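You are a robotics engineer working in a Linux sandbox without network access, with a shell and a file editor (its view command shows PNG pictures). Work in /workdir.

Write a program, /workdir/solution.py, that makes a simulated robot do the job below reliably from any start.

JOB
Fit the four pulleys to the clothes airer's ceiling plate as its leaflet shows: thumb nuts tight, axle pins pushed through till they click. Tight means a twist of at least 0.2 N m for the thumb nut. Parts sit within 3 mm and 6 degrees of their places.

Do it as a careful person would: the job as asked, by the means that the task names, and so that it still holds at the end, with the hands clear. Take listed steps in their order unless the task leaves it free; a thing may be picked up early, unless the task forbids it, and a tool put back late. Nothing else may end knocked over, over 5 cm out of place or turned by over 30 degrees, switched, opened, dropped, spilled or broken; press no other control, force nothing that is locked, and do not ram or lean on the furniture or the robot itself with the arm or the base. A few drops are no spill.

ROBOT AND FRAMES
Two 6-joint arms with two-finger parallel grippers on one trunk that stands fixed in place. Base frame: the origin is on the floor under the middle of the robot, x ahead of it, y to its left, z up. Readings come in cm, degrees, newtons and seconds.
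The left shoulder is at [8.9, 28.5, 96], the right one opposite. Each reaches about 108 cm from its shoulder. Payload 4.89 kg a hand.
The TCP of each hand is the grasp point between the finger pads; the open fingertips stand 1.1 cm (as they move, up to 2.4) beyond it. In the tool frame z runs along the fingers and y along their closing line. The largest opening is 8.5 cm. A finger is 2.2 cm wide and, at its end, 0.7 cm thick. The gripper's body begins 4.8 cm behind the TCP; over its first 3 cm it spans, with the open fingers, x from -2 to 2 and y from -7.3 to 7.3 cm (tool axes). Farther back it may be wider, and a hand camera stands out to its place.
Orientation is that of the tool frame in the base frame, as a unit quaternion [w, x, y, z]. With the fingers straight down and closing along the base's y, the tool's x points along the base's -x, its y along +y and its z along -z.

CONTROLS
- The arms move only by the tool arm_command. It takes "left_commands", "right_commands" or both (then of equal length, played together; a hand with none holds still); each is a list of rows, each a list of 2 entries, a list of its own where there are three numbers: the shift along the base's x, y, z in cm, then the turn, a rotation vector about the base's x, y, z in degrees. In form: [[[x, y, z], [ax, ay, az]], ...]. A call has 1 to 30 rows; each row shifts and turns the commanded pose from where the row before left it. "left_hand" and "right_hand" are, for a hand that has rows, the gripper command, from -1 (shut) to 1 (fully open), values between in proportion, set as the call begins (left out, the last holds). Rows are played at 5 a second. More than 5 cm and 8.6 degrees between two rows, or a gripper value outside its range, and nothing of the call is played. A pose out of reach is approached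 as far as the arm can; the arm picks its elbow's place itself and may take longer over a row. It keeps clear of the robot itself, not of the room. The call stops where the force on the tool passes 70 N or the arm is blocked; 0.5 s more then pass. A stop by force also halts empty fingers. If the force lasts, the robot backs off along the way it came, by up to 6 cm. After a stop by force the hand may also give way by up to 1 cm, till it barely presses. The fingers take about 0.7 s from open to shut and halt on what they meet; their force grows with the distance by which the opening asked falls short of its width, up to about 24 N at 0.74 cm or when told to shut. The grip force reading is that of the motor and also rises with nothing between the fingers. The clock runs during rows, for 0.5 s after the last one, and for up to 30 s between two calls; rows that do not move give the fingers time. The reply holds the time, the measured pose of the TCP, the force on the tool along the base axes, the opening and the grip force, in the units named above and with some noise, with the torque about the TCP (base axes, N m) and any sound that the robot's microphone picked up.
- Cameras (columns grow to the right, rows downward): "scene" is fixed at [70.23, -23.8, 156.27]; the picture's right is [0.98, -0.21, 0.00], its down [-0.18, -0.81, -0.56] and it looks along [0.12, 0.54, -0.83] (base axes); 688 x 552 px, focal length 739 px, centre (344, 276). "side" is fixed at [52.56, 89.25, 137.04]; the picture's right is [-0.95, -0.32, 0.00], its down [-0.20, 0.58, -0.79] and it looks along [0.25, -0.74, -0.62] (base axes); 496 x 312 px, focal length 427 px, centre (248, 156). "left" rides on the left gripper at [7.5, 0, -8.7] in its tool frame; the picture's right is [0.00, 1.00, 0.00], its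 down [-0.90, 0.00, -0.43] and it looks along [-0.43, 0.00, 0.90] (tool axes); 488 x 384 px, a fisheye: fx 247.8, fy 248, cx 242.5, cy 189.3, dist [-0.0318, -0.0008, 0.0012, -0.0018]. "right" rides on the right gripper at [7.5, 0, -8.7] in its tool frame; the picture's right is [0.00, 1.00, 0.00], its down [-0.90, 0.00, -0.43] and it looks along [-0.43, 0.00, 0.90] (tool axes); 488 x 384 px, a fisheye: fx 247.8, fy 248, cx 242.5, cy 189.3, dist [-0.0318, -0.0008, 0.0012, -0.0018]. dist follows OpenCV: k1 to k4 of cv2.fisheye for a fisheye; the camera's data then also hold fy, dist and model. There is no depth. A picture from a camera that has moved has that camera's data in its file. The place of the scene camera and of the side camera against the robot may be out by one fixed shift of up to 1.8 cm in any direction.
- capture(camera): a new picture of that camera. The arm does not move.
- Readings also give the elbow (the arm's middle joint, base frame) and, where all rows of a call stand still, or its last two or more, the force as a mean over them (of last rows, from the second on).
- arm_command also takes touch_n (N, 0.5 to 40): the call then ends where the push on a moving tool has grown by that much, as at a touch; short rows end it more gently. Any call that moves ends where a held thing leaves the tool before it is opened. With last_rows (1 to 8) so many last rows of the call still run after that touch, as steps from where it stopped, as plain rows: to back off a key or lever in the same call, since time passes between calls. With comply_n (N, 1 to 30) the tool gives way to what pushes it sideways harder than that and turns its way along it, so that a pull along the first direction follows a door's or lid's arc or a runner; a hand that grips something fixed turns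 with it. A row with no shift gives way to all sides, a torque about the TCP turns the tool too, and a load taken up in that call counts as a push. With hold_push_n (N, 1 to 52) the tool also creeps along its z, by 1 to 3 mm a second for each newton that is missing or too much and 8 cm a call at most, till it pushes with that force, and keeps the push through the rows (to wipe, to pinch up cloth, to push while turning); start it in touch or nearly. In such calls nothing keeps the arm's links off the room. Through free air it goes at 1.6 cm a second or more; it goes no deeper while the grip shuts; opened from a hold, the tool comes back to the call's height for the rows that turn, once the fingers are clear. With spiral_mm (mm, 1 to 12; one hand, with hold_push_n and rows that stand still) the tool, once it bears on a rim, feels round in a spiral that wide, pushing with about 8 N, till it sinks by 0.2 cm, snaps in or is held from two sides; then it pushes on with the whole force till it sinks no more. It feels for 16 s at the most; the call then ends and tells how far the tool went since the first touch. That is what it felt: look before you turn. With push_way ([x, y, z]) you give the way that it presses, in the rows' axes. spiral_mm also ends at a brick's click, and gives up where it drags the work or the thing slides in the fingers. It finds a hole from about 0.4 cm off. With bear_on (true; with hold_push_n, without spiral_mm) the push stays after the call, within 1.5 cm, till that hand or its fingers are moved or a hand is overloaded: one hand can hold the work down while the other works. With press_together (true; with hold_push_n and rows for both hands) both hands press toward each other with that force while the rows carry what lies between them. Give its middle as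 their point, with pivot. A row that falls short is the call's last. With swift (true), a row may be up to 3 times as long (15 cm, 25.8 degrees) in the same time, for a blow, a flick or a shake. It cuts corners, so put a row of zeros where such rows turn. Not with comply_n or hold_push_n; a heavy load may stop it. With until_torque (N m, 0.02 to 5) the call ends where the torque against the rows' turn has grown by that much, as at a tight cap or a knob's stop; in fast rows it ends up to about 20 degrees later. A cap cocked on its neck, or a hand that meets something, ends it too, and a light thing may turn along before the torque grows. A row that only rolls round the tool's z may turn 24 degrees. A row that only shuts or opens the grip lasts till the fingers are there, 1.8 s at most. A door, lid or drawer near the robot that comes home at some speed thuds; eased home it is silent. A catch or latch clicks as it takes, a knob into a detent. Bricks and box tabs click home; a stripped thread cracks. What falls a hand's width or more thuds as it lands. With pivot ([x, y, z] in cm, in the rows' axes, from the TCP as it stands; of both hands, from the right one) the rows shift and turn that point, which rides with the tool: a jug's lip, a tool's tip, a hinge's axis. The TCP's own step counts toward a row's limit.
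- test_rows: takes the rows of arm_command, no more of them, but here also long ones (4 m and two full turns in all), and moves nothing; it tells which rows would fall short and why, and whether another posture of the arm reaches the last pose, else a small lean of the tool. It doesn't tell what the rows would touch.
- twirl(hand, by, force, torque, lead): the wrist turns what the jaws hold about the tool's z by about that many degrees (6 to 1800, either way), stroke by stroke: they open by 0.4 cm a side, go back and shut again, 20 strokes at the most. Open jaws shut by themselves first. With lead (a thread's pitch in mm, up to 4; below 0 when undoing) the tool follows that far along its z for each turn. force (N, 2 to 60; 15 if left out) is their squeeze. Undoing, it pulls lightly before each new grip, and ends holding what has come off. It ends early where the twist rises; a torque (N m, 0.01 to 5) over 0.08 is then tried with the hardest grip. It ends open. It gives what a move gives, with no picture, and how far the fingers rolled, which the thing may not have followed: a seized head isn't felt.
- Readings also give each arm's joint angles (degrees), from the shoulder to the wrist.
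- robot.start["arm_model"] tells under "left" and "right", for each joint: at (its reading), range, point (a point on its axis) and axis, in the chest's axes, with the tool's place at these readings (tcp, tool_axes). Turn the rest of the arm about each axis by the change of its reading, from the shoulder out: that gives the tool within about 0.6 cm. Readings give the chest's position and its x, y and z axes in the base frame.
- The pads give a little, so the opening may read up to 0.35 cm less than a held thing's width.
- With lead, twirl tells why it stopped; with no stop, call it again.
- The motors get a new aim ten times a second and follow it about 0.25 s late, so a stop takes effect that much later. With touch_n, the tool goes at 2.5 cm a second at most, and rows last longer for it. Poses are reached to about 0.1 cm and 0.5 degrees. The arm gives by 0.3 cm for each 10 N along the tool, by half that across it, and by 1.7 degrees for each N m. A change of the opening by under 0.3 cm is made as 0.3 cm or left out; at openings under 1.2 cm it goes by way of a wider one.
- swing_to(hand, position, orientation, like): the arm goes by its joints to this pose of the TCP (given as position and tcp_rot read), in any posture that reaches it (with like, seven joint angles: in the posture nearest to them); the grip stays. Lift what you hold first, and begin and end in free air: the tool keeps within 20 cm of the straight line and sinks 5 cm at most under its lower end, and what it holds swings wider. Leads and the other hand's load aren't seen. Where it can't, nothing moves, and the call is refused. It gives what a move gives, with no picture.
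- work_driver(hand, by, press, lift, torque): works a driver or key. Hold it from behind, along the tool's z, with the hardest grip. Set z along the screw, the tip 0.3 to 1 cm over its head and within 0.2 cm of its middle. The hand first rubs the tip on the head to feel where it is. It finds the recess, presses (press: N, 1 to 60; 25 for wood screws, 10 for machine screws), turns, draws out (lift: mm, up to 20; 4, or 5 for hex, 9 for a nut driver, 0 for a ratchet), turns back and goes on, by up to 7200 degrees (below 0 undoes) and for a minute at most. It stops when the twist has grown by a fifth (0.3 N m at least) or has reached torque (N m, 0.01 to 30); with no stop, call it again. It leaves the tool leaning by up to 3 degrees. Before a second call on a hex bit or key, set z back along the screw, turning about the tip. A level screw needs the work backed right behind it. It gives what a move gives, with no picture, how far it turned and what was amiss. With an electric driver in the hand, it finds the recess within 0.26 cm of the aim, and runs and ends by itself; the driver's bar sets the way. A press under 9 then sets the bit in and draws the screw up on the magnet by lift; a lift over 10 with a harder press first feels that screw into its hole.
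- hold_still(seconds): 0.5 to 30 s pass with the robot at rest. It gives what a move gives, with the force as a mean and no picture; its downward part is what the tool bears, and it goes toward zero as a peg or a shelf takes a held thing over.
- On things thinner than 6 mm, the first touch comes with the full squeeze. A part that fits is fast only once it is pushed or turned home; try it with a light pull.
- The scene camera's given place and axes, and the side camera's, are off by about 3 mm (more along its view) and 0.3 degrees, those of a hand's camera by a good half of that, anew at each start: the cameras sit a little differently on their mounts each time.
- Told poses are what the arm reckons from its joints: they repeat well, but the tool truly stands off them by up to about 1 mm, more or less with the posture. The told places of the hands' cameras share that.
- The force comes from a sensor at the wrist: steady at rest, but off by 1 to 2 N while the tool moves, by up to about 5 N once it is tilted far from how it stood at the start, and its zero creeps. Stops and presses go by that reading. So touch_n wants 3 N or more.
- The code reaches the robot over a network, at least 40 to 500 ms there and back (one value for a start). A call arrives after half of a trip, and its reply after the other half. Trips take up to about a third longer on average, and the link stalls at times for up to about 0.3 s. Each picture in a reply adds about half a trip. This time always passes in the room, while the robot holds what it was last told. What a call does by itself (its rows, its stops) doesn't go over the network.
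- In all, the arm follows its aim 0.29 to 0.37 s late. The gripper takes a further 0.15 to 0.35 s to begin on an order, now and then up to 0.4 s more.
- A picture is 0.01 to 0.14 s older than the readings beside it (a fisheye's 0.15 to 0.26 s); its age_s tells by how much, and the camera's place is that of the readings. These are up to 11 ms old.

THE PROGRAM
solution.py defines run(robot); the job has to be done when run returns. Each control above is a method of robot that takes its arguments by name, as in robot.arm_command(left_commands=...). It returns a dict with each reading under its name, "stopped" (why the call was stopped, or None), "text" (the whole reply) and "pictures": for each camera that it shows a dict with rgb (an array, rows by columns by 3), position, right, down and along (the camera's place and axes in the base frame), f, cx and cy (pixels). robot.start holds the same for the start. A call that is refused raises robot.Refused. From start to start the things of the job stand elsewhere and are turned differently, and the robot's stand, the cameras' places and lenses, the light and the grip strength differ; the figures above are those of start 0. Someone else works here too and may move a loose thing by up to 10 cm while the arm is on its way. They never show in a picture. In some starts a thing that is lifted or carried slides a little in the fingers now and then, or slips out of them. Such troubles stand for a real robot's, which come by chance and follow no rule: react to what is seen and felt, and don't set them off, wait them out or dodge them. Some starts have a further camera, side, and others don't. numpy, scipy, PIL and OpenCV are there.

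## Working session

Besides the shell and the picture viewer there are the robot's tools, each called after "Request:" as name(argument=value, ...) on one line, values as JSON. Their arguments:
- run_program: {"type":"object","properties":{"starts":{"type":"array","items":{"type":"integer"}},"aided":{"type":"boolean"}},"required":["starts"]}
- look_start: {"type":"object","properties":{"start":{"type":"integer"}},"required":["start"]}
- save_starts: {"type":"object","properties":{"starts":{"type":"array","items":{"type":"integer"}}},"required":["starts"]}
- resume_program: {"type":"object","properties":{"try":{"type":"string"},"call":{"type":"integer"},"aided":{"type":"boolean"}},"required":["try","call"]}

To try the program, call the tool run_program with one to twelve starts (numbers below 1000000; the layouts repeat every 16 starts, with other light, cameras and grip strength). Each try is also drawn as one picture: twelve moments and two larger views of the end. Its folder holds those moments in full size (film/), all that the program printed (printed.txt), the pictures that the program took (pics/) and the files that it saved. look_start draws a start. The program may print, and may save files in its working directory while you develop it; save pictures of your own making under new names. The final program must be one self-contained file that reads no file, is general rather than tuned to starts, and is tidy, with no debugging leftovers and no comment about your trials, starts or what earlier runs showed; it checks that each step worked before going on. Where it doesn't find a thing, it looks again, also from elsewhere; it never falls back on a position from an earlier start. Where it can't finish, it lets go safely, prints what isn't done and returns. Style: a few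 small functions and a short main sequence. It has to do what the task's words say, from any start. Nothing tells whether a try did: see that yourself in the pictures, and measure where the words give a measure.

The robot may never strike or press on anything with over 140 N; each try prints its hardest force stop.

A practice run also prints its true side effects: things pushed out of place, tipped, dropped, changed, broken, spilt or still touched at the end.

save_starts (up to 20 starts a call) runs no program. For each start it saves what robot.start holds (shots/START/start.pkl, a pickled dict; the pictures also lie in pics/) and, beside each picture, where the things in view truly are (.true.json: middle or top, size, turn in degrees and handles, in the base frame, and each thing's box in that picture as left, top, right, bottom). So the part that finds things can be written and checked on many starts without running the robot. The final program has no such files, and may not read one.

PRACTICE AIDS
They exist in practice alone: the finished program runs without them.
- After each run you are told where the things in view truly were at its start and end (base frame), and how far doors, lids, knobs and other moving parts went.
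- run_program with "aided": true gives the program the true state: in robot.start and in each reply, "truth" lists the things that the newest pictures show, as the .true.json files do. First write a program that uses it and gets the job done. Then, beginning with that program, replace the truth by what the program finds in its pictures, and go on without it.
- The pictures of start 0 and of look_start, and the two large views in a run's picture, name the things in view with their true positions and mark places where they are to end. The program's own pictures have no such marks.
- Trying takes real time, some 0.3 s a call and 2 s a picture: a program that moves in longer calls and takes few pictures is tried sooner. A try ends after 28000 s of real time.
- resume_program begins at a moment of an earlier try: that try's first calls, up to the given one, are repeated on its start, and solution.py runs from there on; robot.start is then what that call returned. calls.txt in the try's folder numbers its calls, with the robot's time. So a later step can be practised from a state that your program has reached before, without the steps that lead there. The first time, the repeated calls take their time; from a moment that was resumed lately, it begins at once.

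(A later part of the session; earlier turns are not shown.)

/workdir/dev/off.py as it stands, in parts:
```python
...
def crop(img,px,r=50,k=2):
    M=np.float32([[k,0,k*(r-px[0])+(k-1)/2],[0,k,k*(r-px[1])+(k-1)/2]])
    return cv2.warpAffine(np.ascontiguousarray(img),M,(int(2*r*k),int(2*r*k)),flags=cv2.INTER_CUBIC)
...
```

View /workdir/dev/end042_0.png

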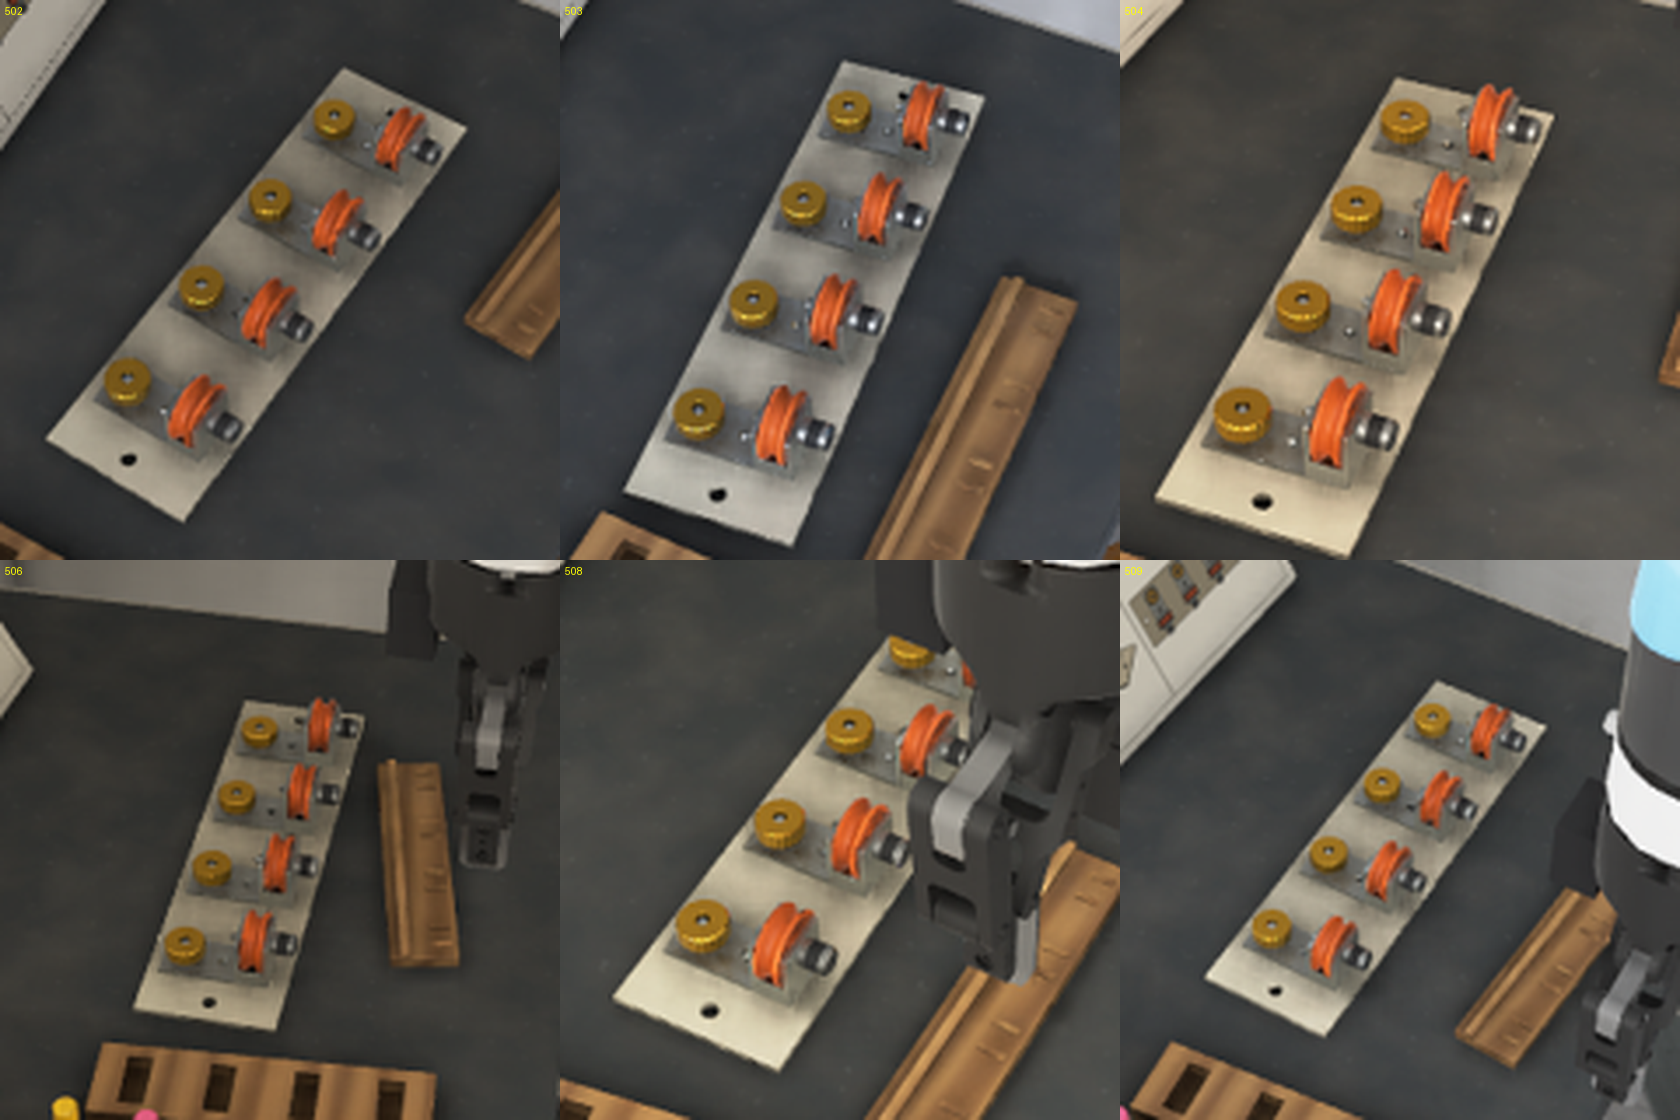

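View /workdir/dev/end042_1.png

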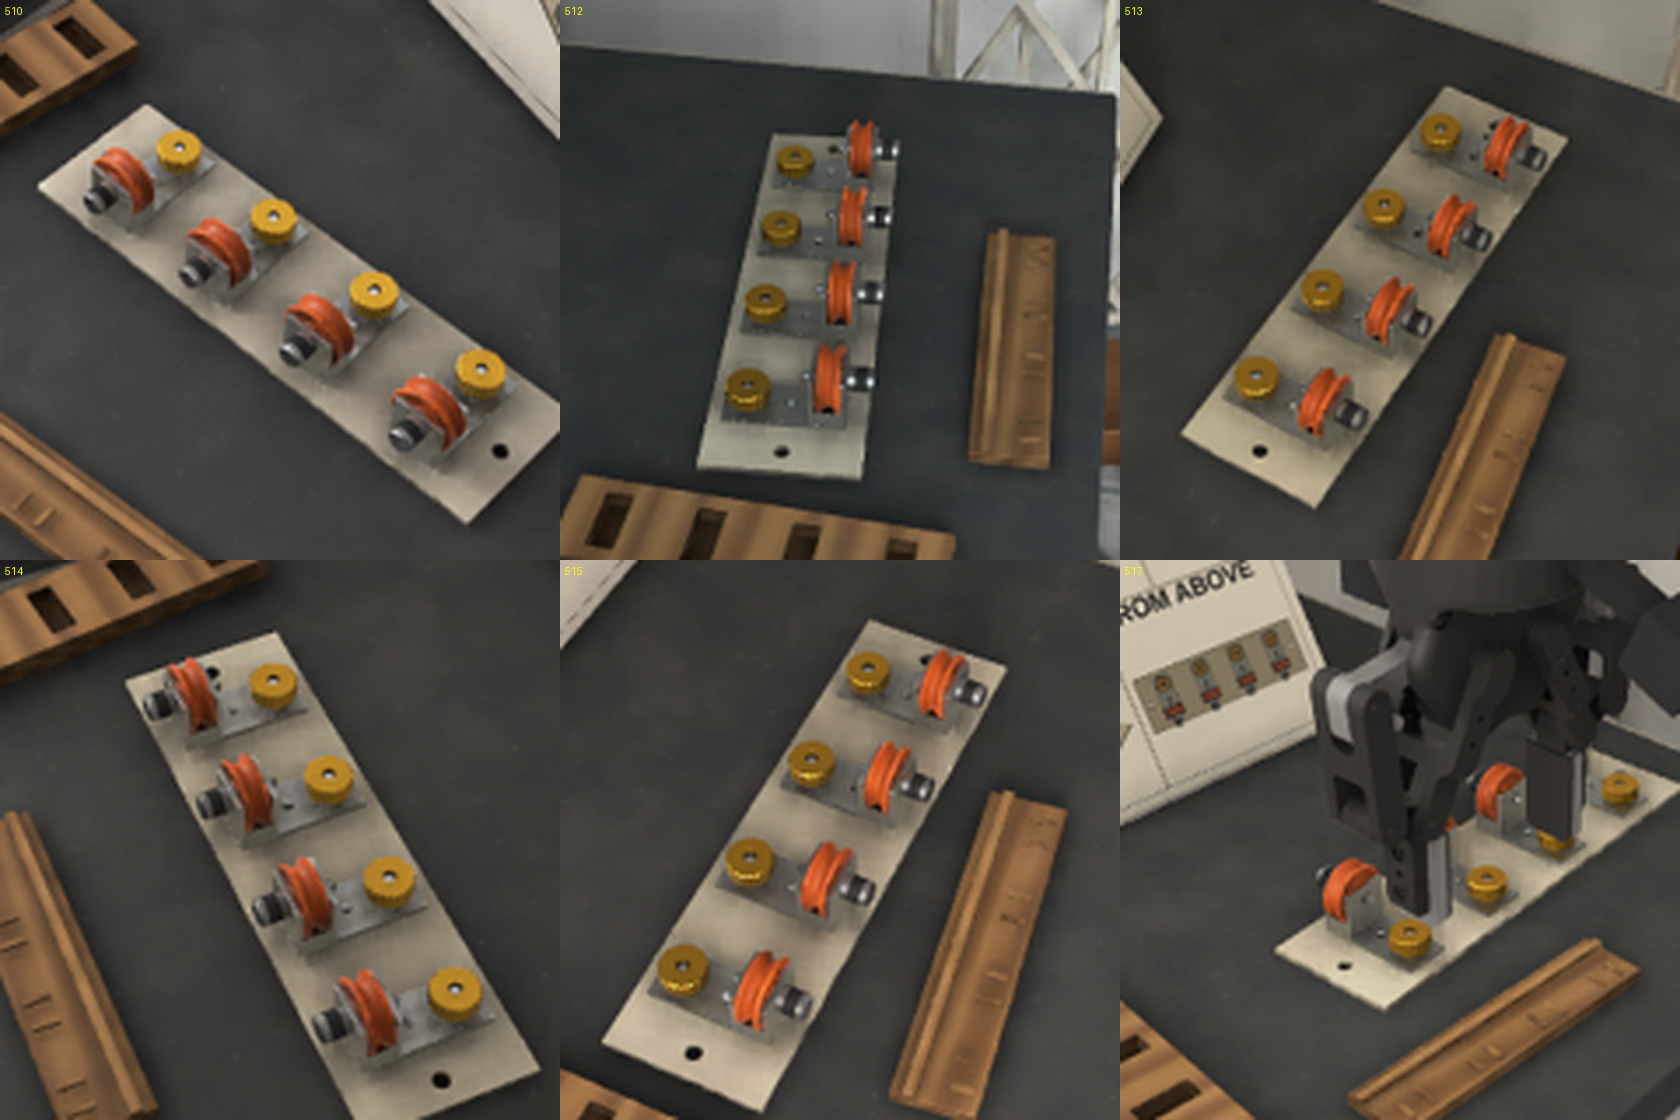

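View /workdir/runs/042_start508/film.png

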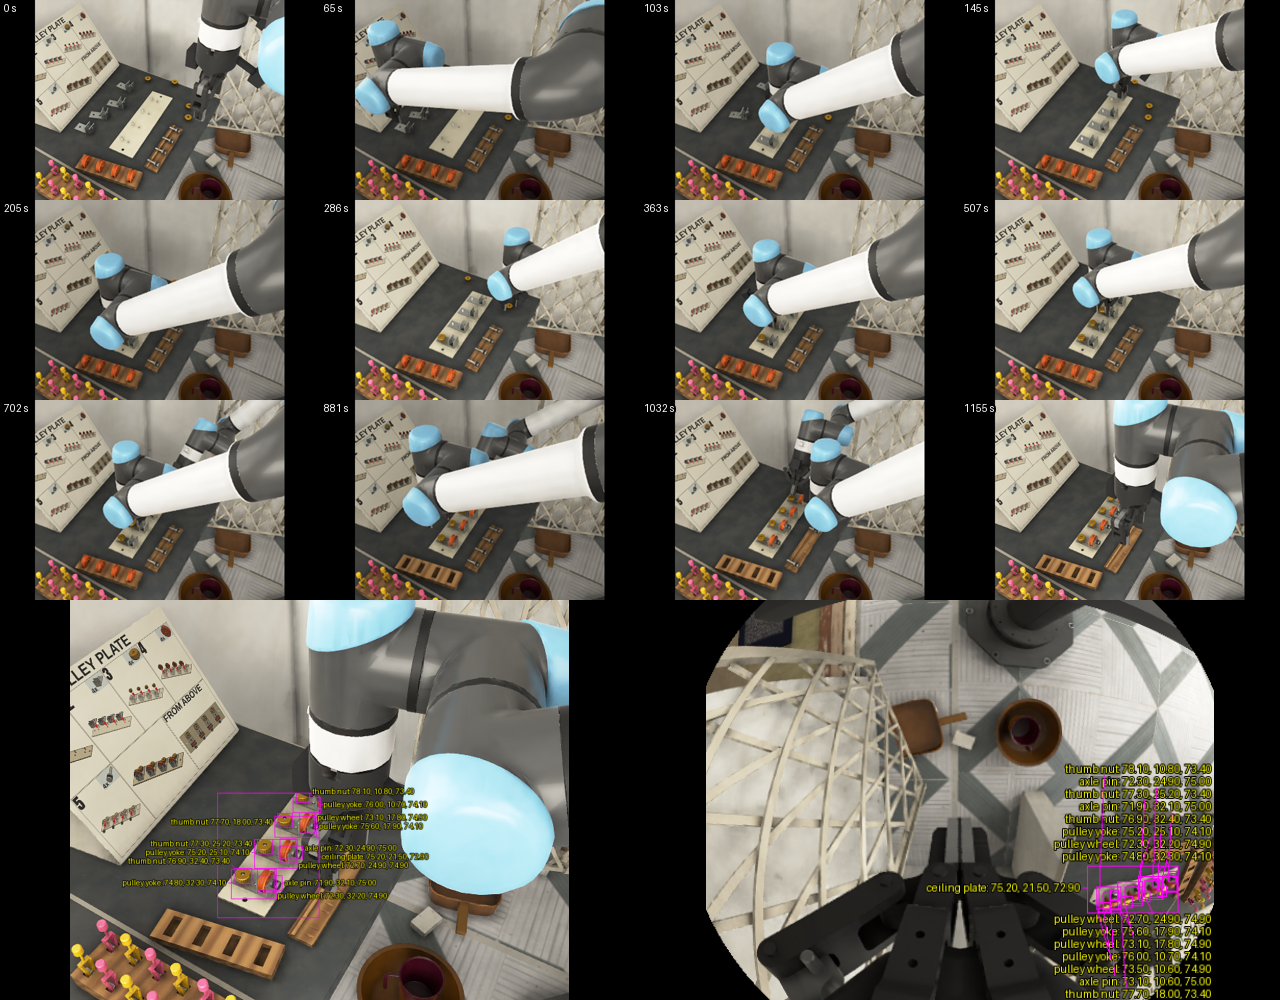

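View /workdir/runs/042_start517/film.png

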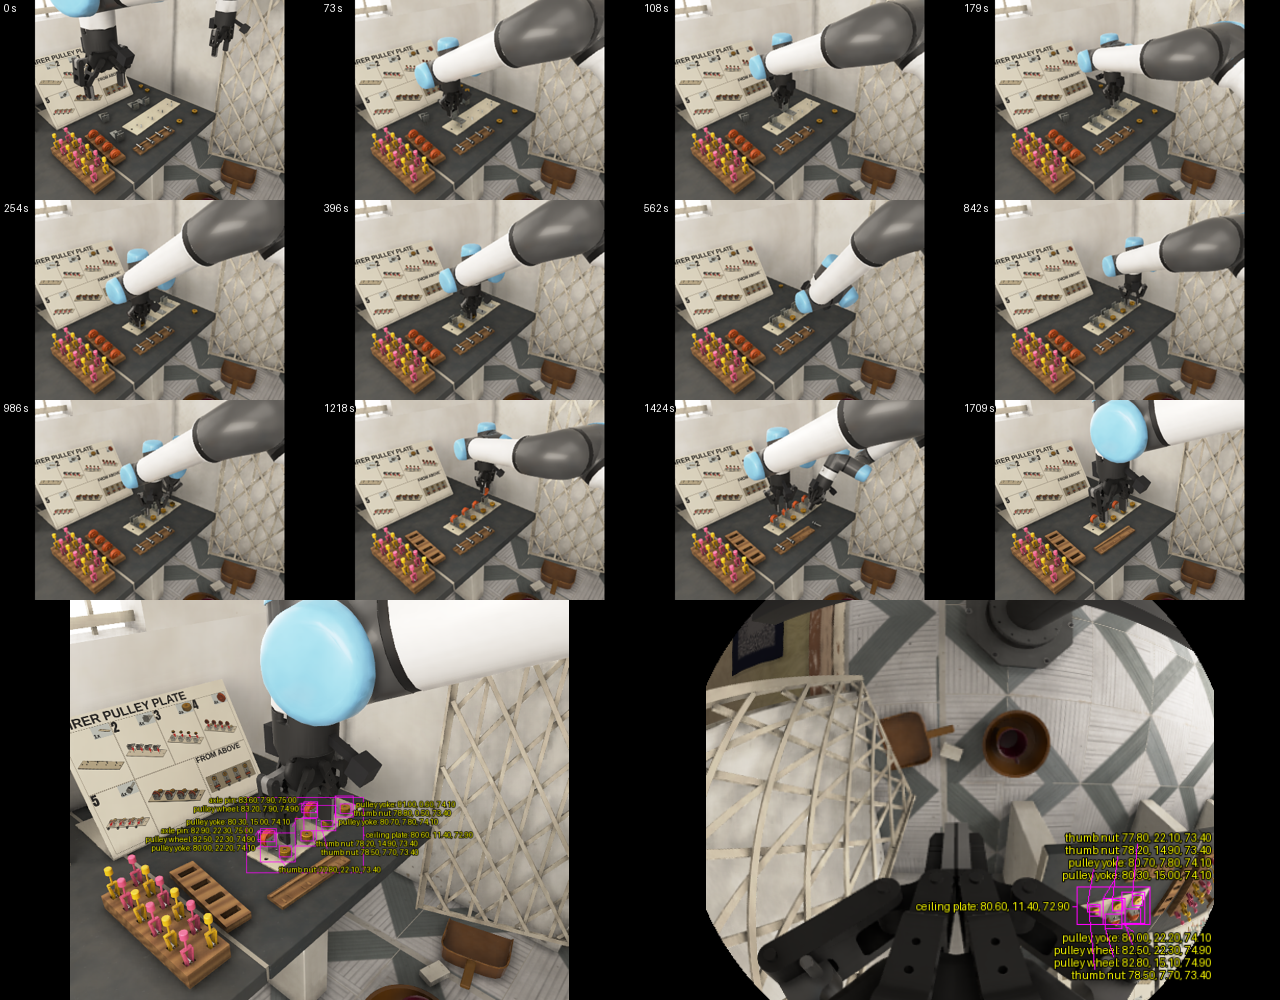

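```bash
cd /workdir && python3 - <<'E'
from PIL import Image, ImageDraw
import glob
p=sorted(glob.glob('runs/042_start517/pics/*_left.png'))
print([q.split('/')[-1] for q in p[-30:]])
o=Image.new('RGB',(1950,1540))
o.paste(Image.open('runs/042_start517/film/10_1424s.png').convert('RGB').crop((200,120,460,325)).resize((975,770),Image.LANCZOS),(0,0))
for i,q in enumerate(p[-3:],1):
    t=Image.open(q).convert('RGB').resize((975,770),Image.LANCZOS); ImageDraw.Draw(t).text((5,5),q[-12:],fill=(255,255,0)); o.paste(t,(975*(i%2),770*(i//2)))
o.save('dev/end517.png')
E
sed -n 1106,1150p solution.py
```

```text
['456_left.png', '464_left.png', '472_left.png', '474_left.png', '482_left.png', '503_left.png', '505_left.png', '514_left.png', '533_left.png', '535_left.png', '546_left.png', '556_left.png', '559_left.png', '565_left.png', '586_left.png', '601_left.png', '614_left.png', '625_left.png', '628_left.png', '635_left.png', '654_left.png', '668_left.png', '677_left.png', '680_left.png', '688_left.png', '710_left.png', '720_left.png', '723_left.png', '730_left.png', '752_left.png']
def move_aside(left, right, bench, part, pose, goal):
    """Stand a part where the left hand can take it well. Gives the pose that it was put in."""
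    places = list(islice(free_places(left, bench, part, pose, goal), 200))
    require(places, f"there is no room for the {part.name}")
    arm = next((arm for arm in (left, right) if plan_move(arm, bench, part, pose, places)), None)
    require(arm, f"the {part.name} cannot be got at")
    park(right if arm is left else left)
    if bench.lost is None:
        pose, _ = look_closely(arm, bench, part, pose)
    move = plan_move(arm, bench, part, pose, places)
    require(move, f"the {part.name} cannot be got at")
    take(arm, bench, pose, move[0])
    set_down(arm, bench, move[1])
    arm.shift(5 * Z)
    park(right)
    return move[1]


def supply(left, right, bench, part, goal):
    """See to it that a part lies so that the left hand can bring it to the goal. Gives its pose."""
    for _ in range(6):
        if bench.lost is not None:
            park(right)
            pose = find_lost(left, bench, part)
            bench.settle(part, pose)
        if bench.lost is not None:
            move_aside(left, right, bench, part, pose, goal)
            continue
        if not bench.loose[part]:
            park(right)
            bench.count(look_around(left, LOOKOUTS, 6), part)
            require(bench.loose[part], f"no loose {part.name} is to be found")
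        poses = sorted(bench.loose[part], key=lambda pose: norm(at(pose) - at(goal)))
        for pose in poses:
            if plan_grip(left, bench, part, pose, goal):
                return pose
        bench.settle(part, move_aside(left, right, bench, part, poses[0], goal))
    raise Setback(f"the {part.name} does not come to lie as it should")


# ---------------------------------------------------------------- the steps of the leaflet

THREAD = 1800   # a nut takes somewhat more than this turn to go down its stud
```

View /workdir/dev/end517.png

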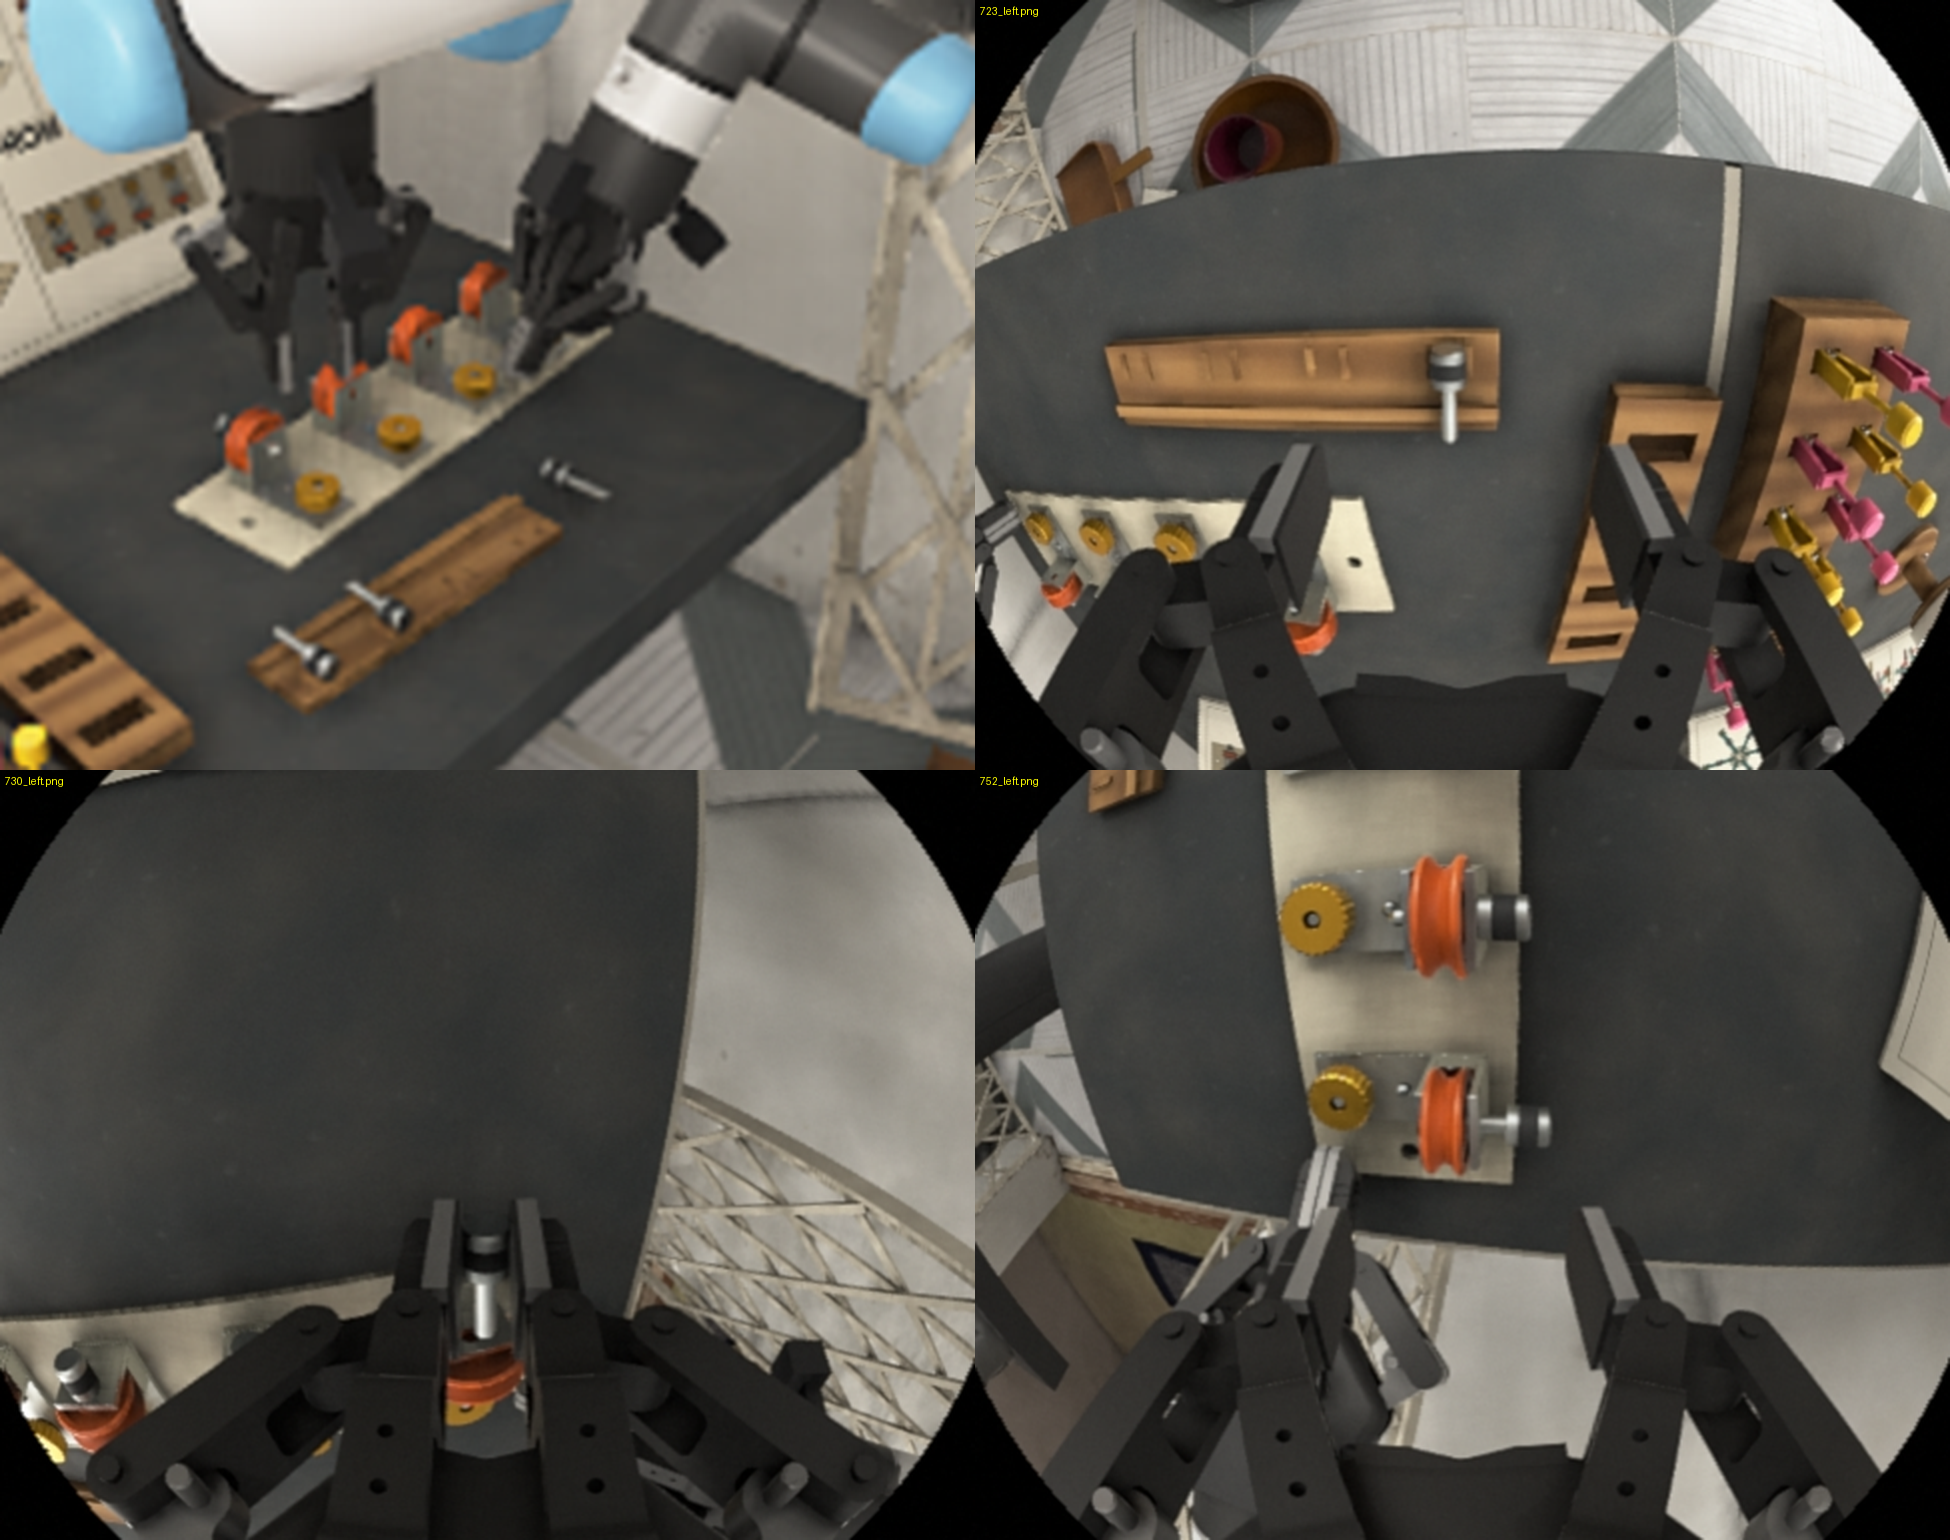

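```bash
cd /workdir && python3 - <<'E'
from PIL import Image, ImageDraw
o=Image.new('RGB',(1950,770))
for i,n in enumerate(('710','668')):
    t=Image.open(f'runs/042_start517/pics/{n}_left.png').convert('RGB').resize((975,770),Image.LANCZOS); ImageDraw.Draw(t).text((5,5),n,fill=(255,255,0)); o.paste(t,(975*i,0))
o.save('dev/end517b.png')
E
cmp solution.py runs/042_start517/solution.py && echo same; grep -nE "open\(|pickle|truth|imwrite|\.save\(" solution.py; python3 -m py_compile solution.py && echo ok
```

```text
same
ok
```

View /workdir/dev/end517b.png

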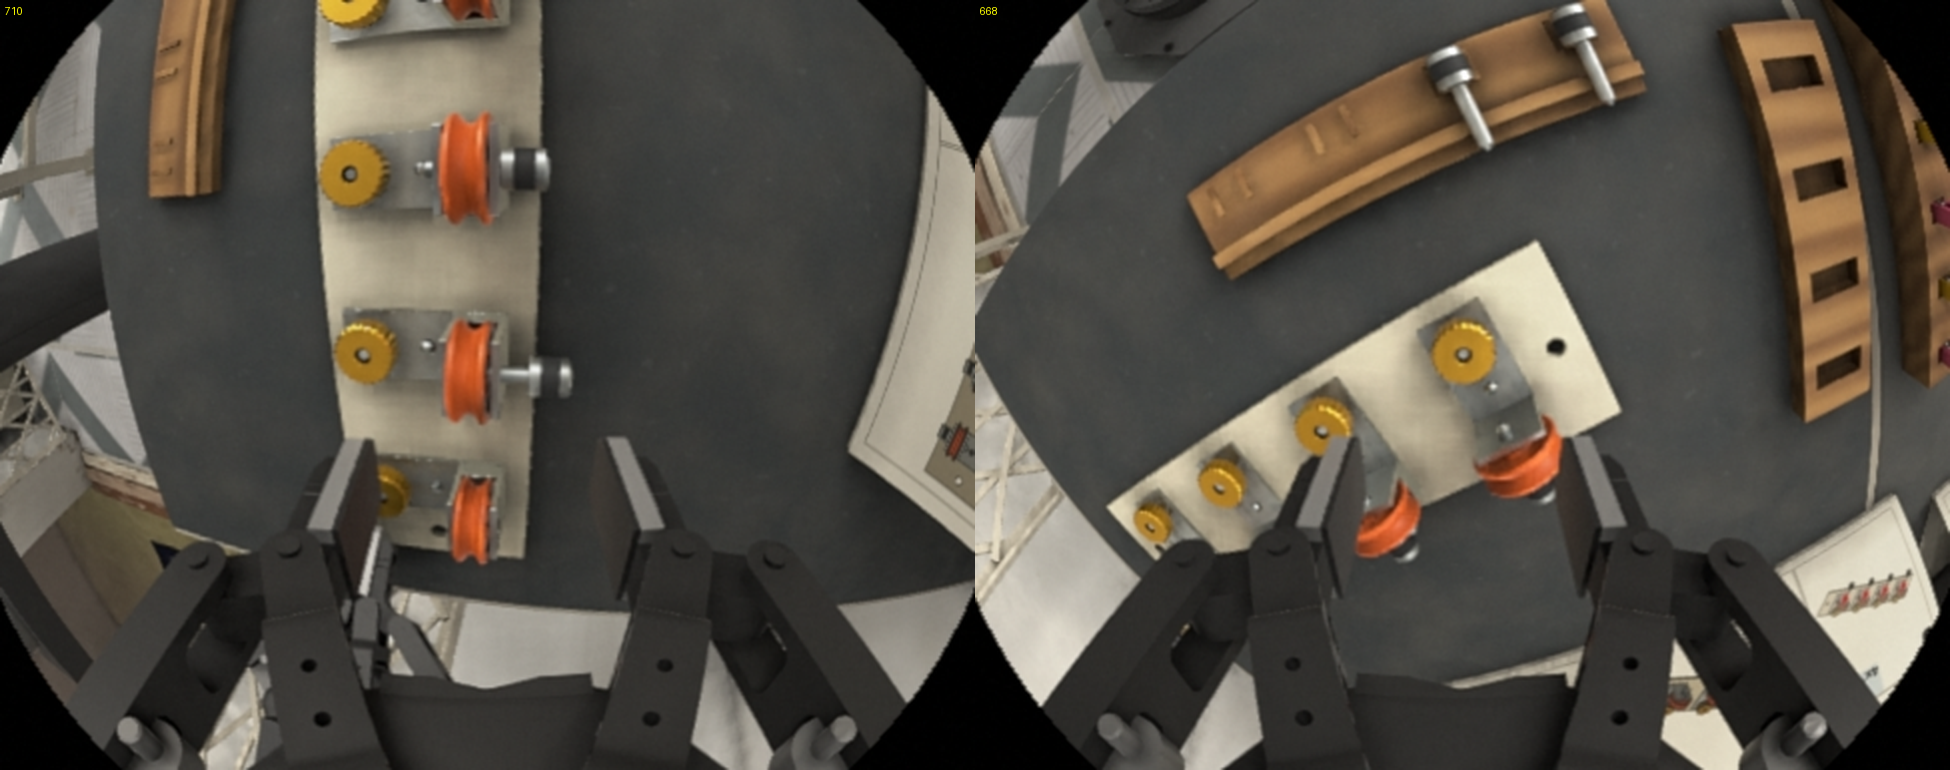

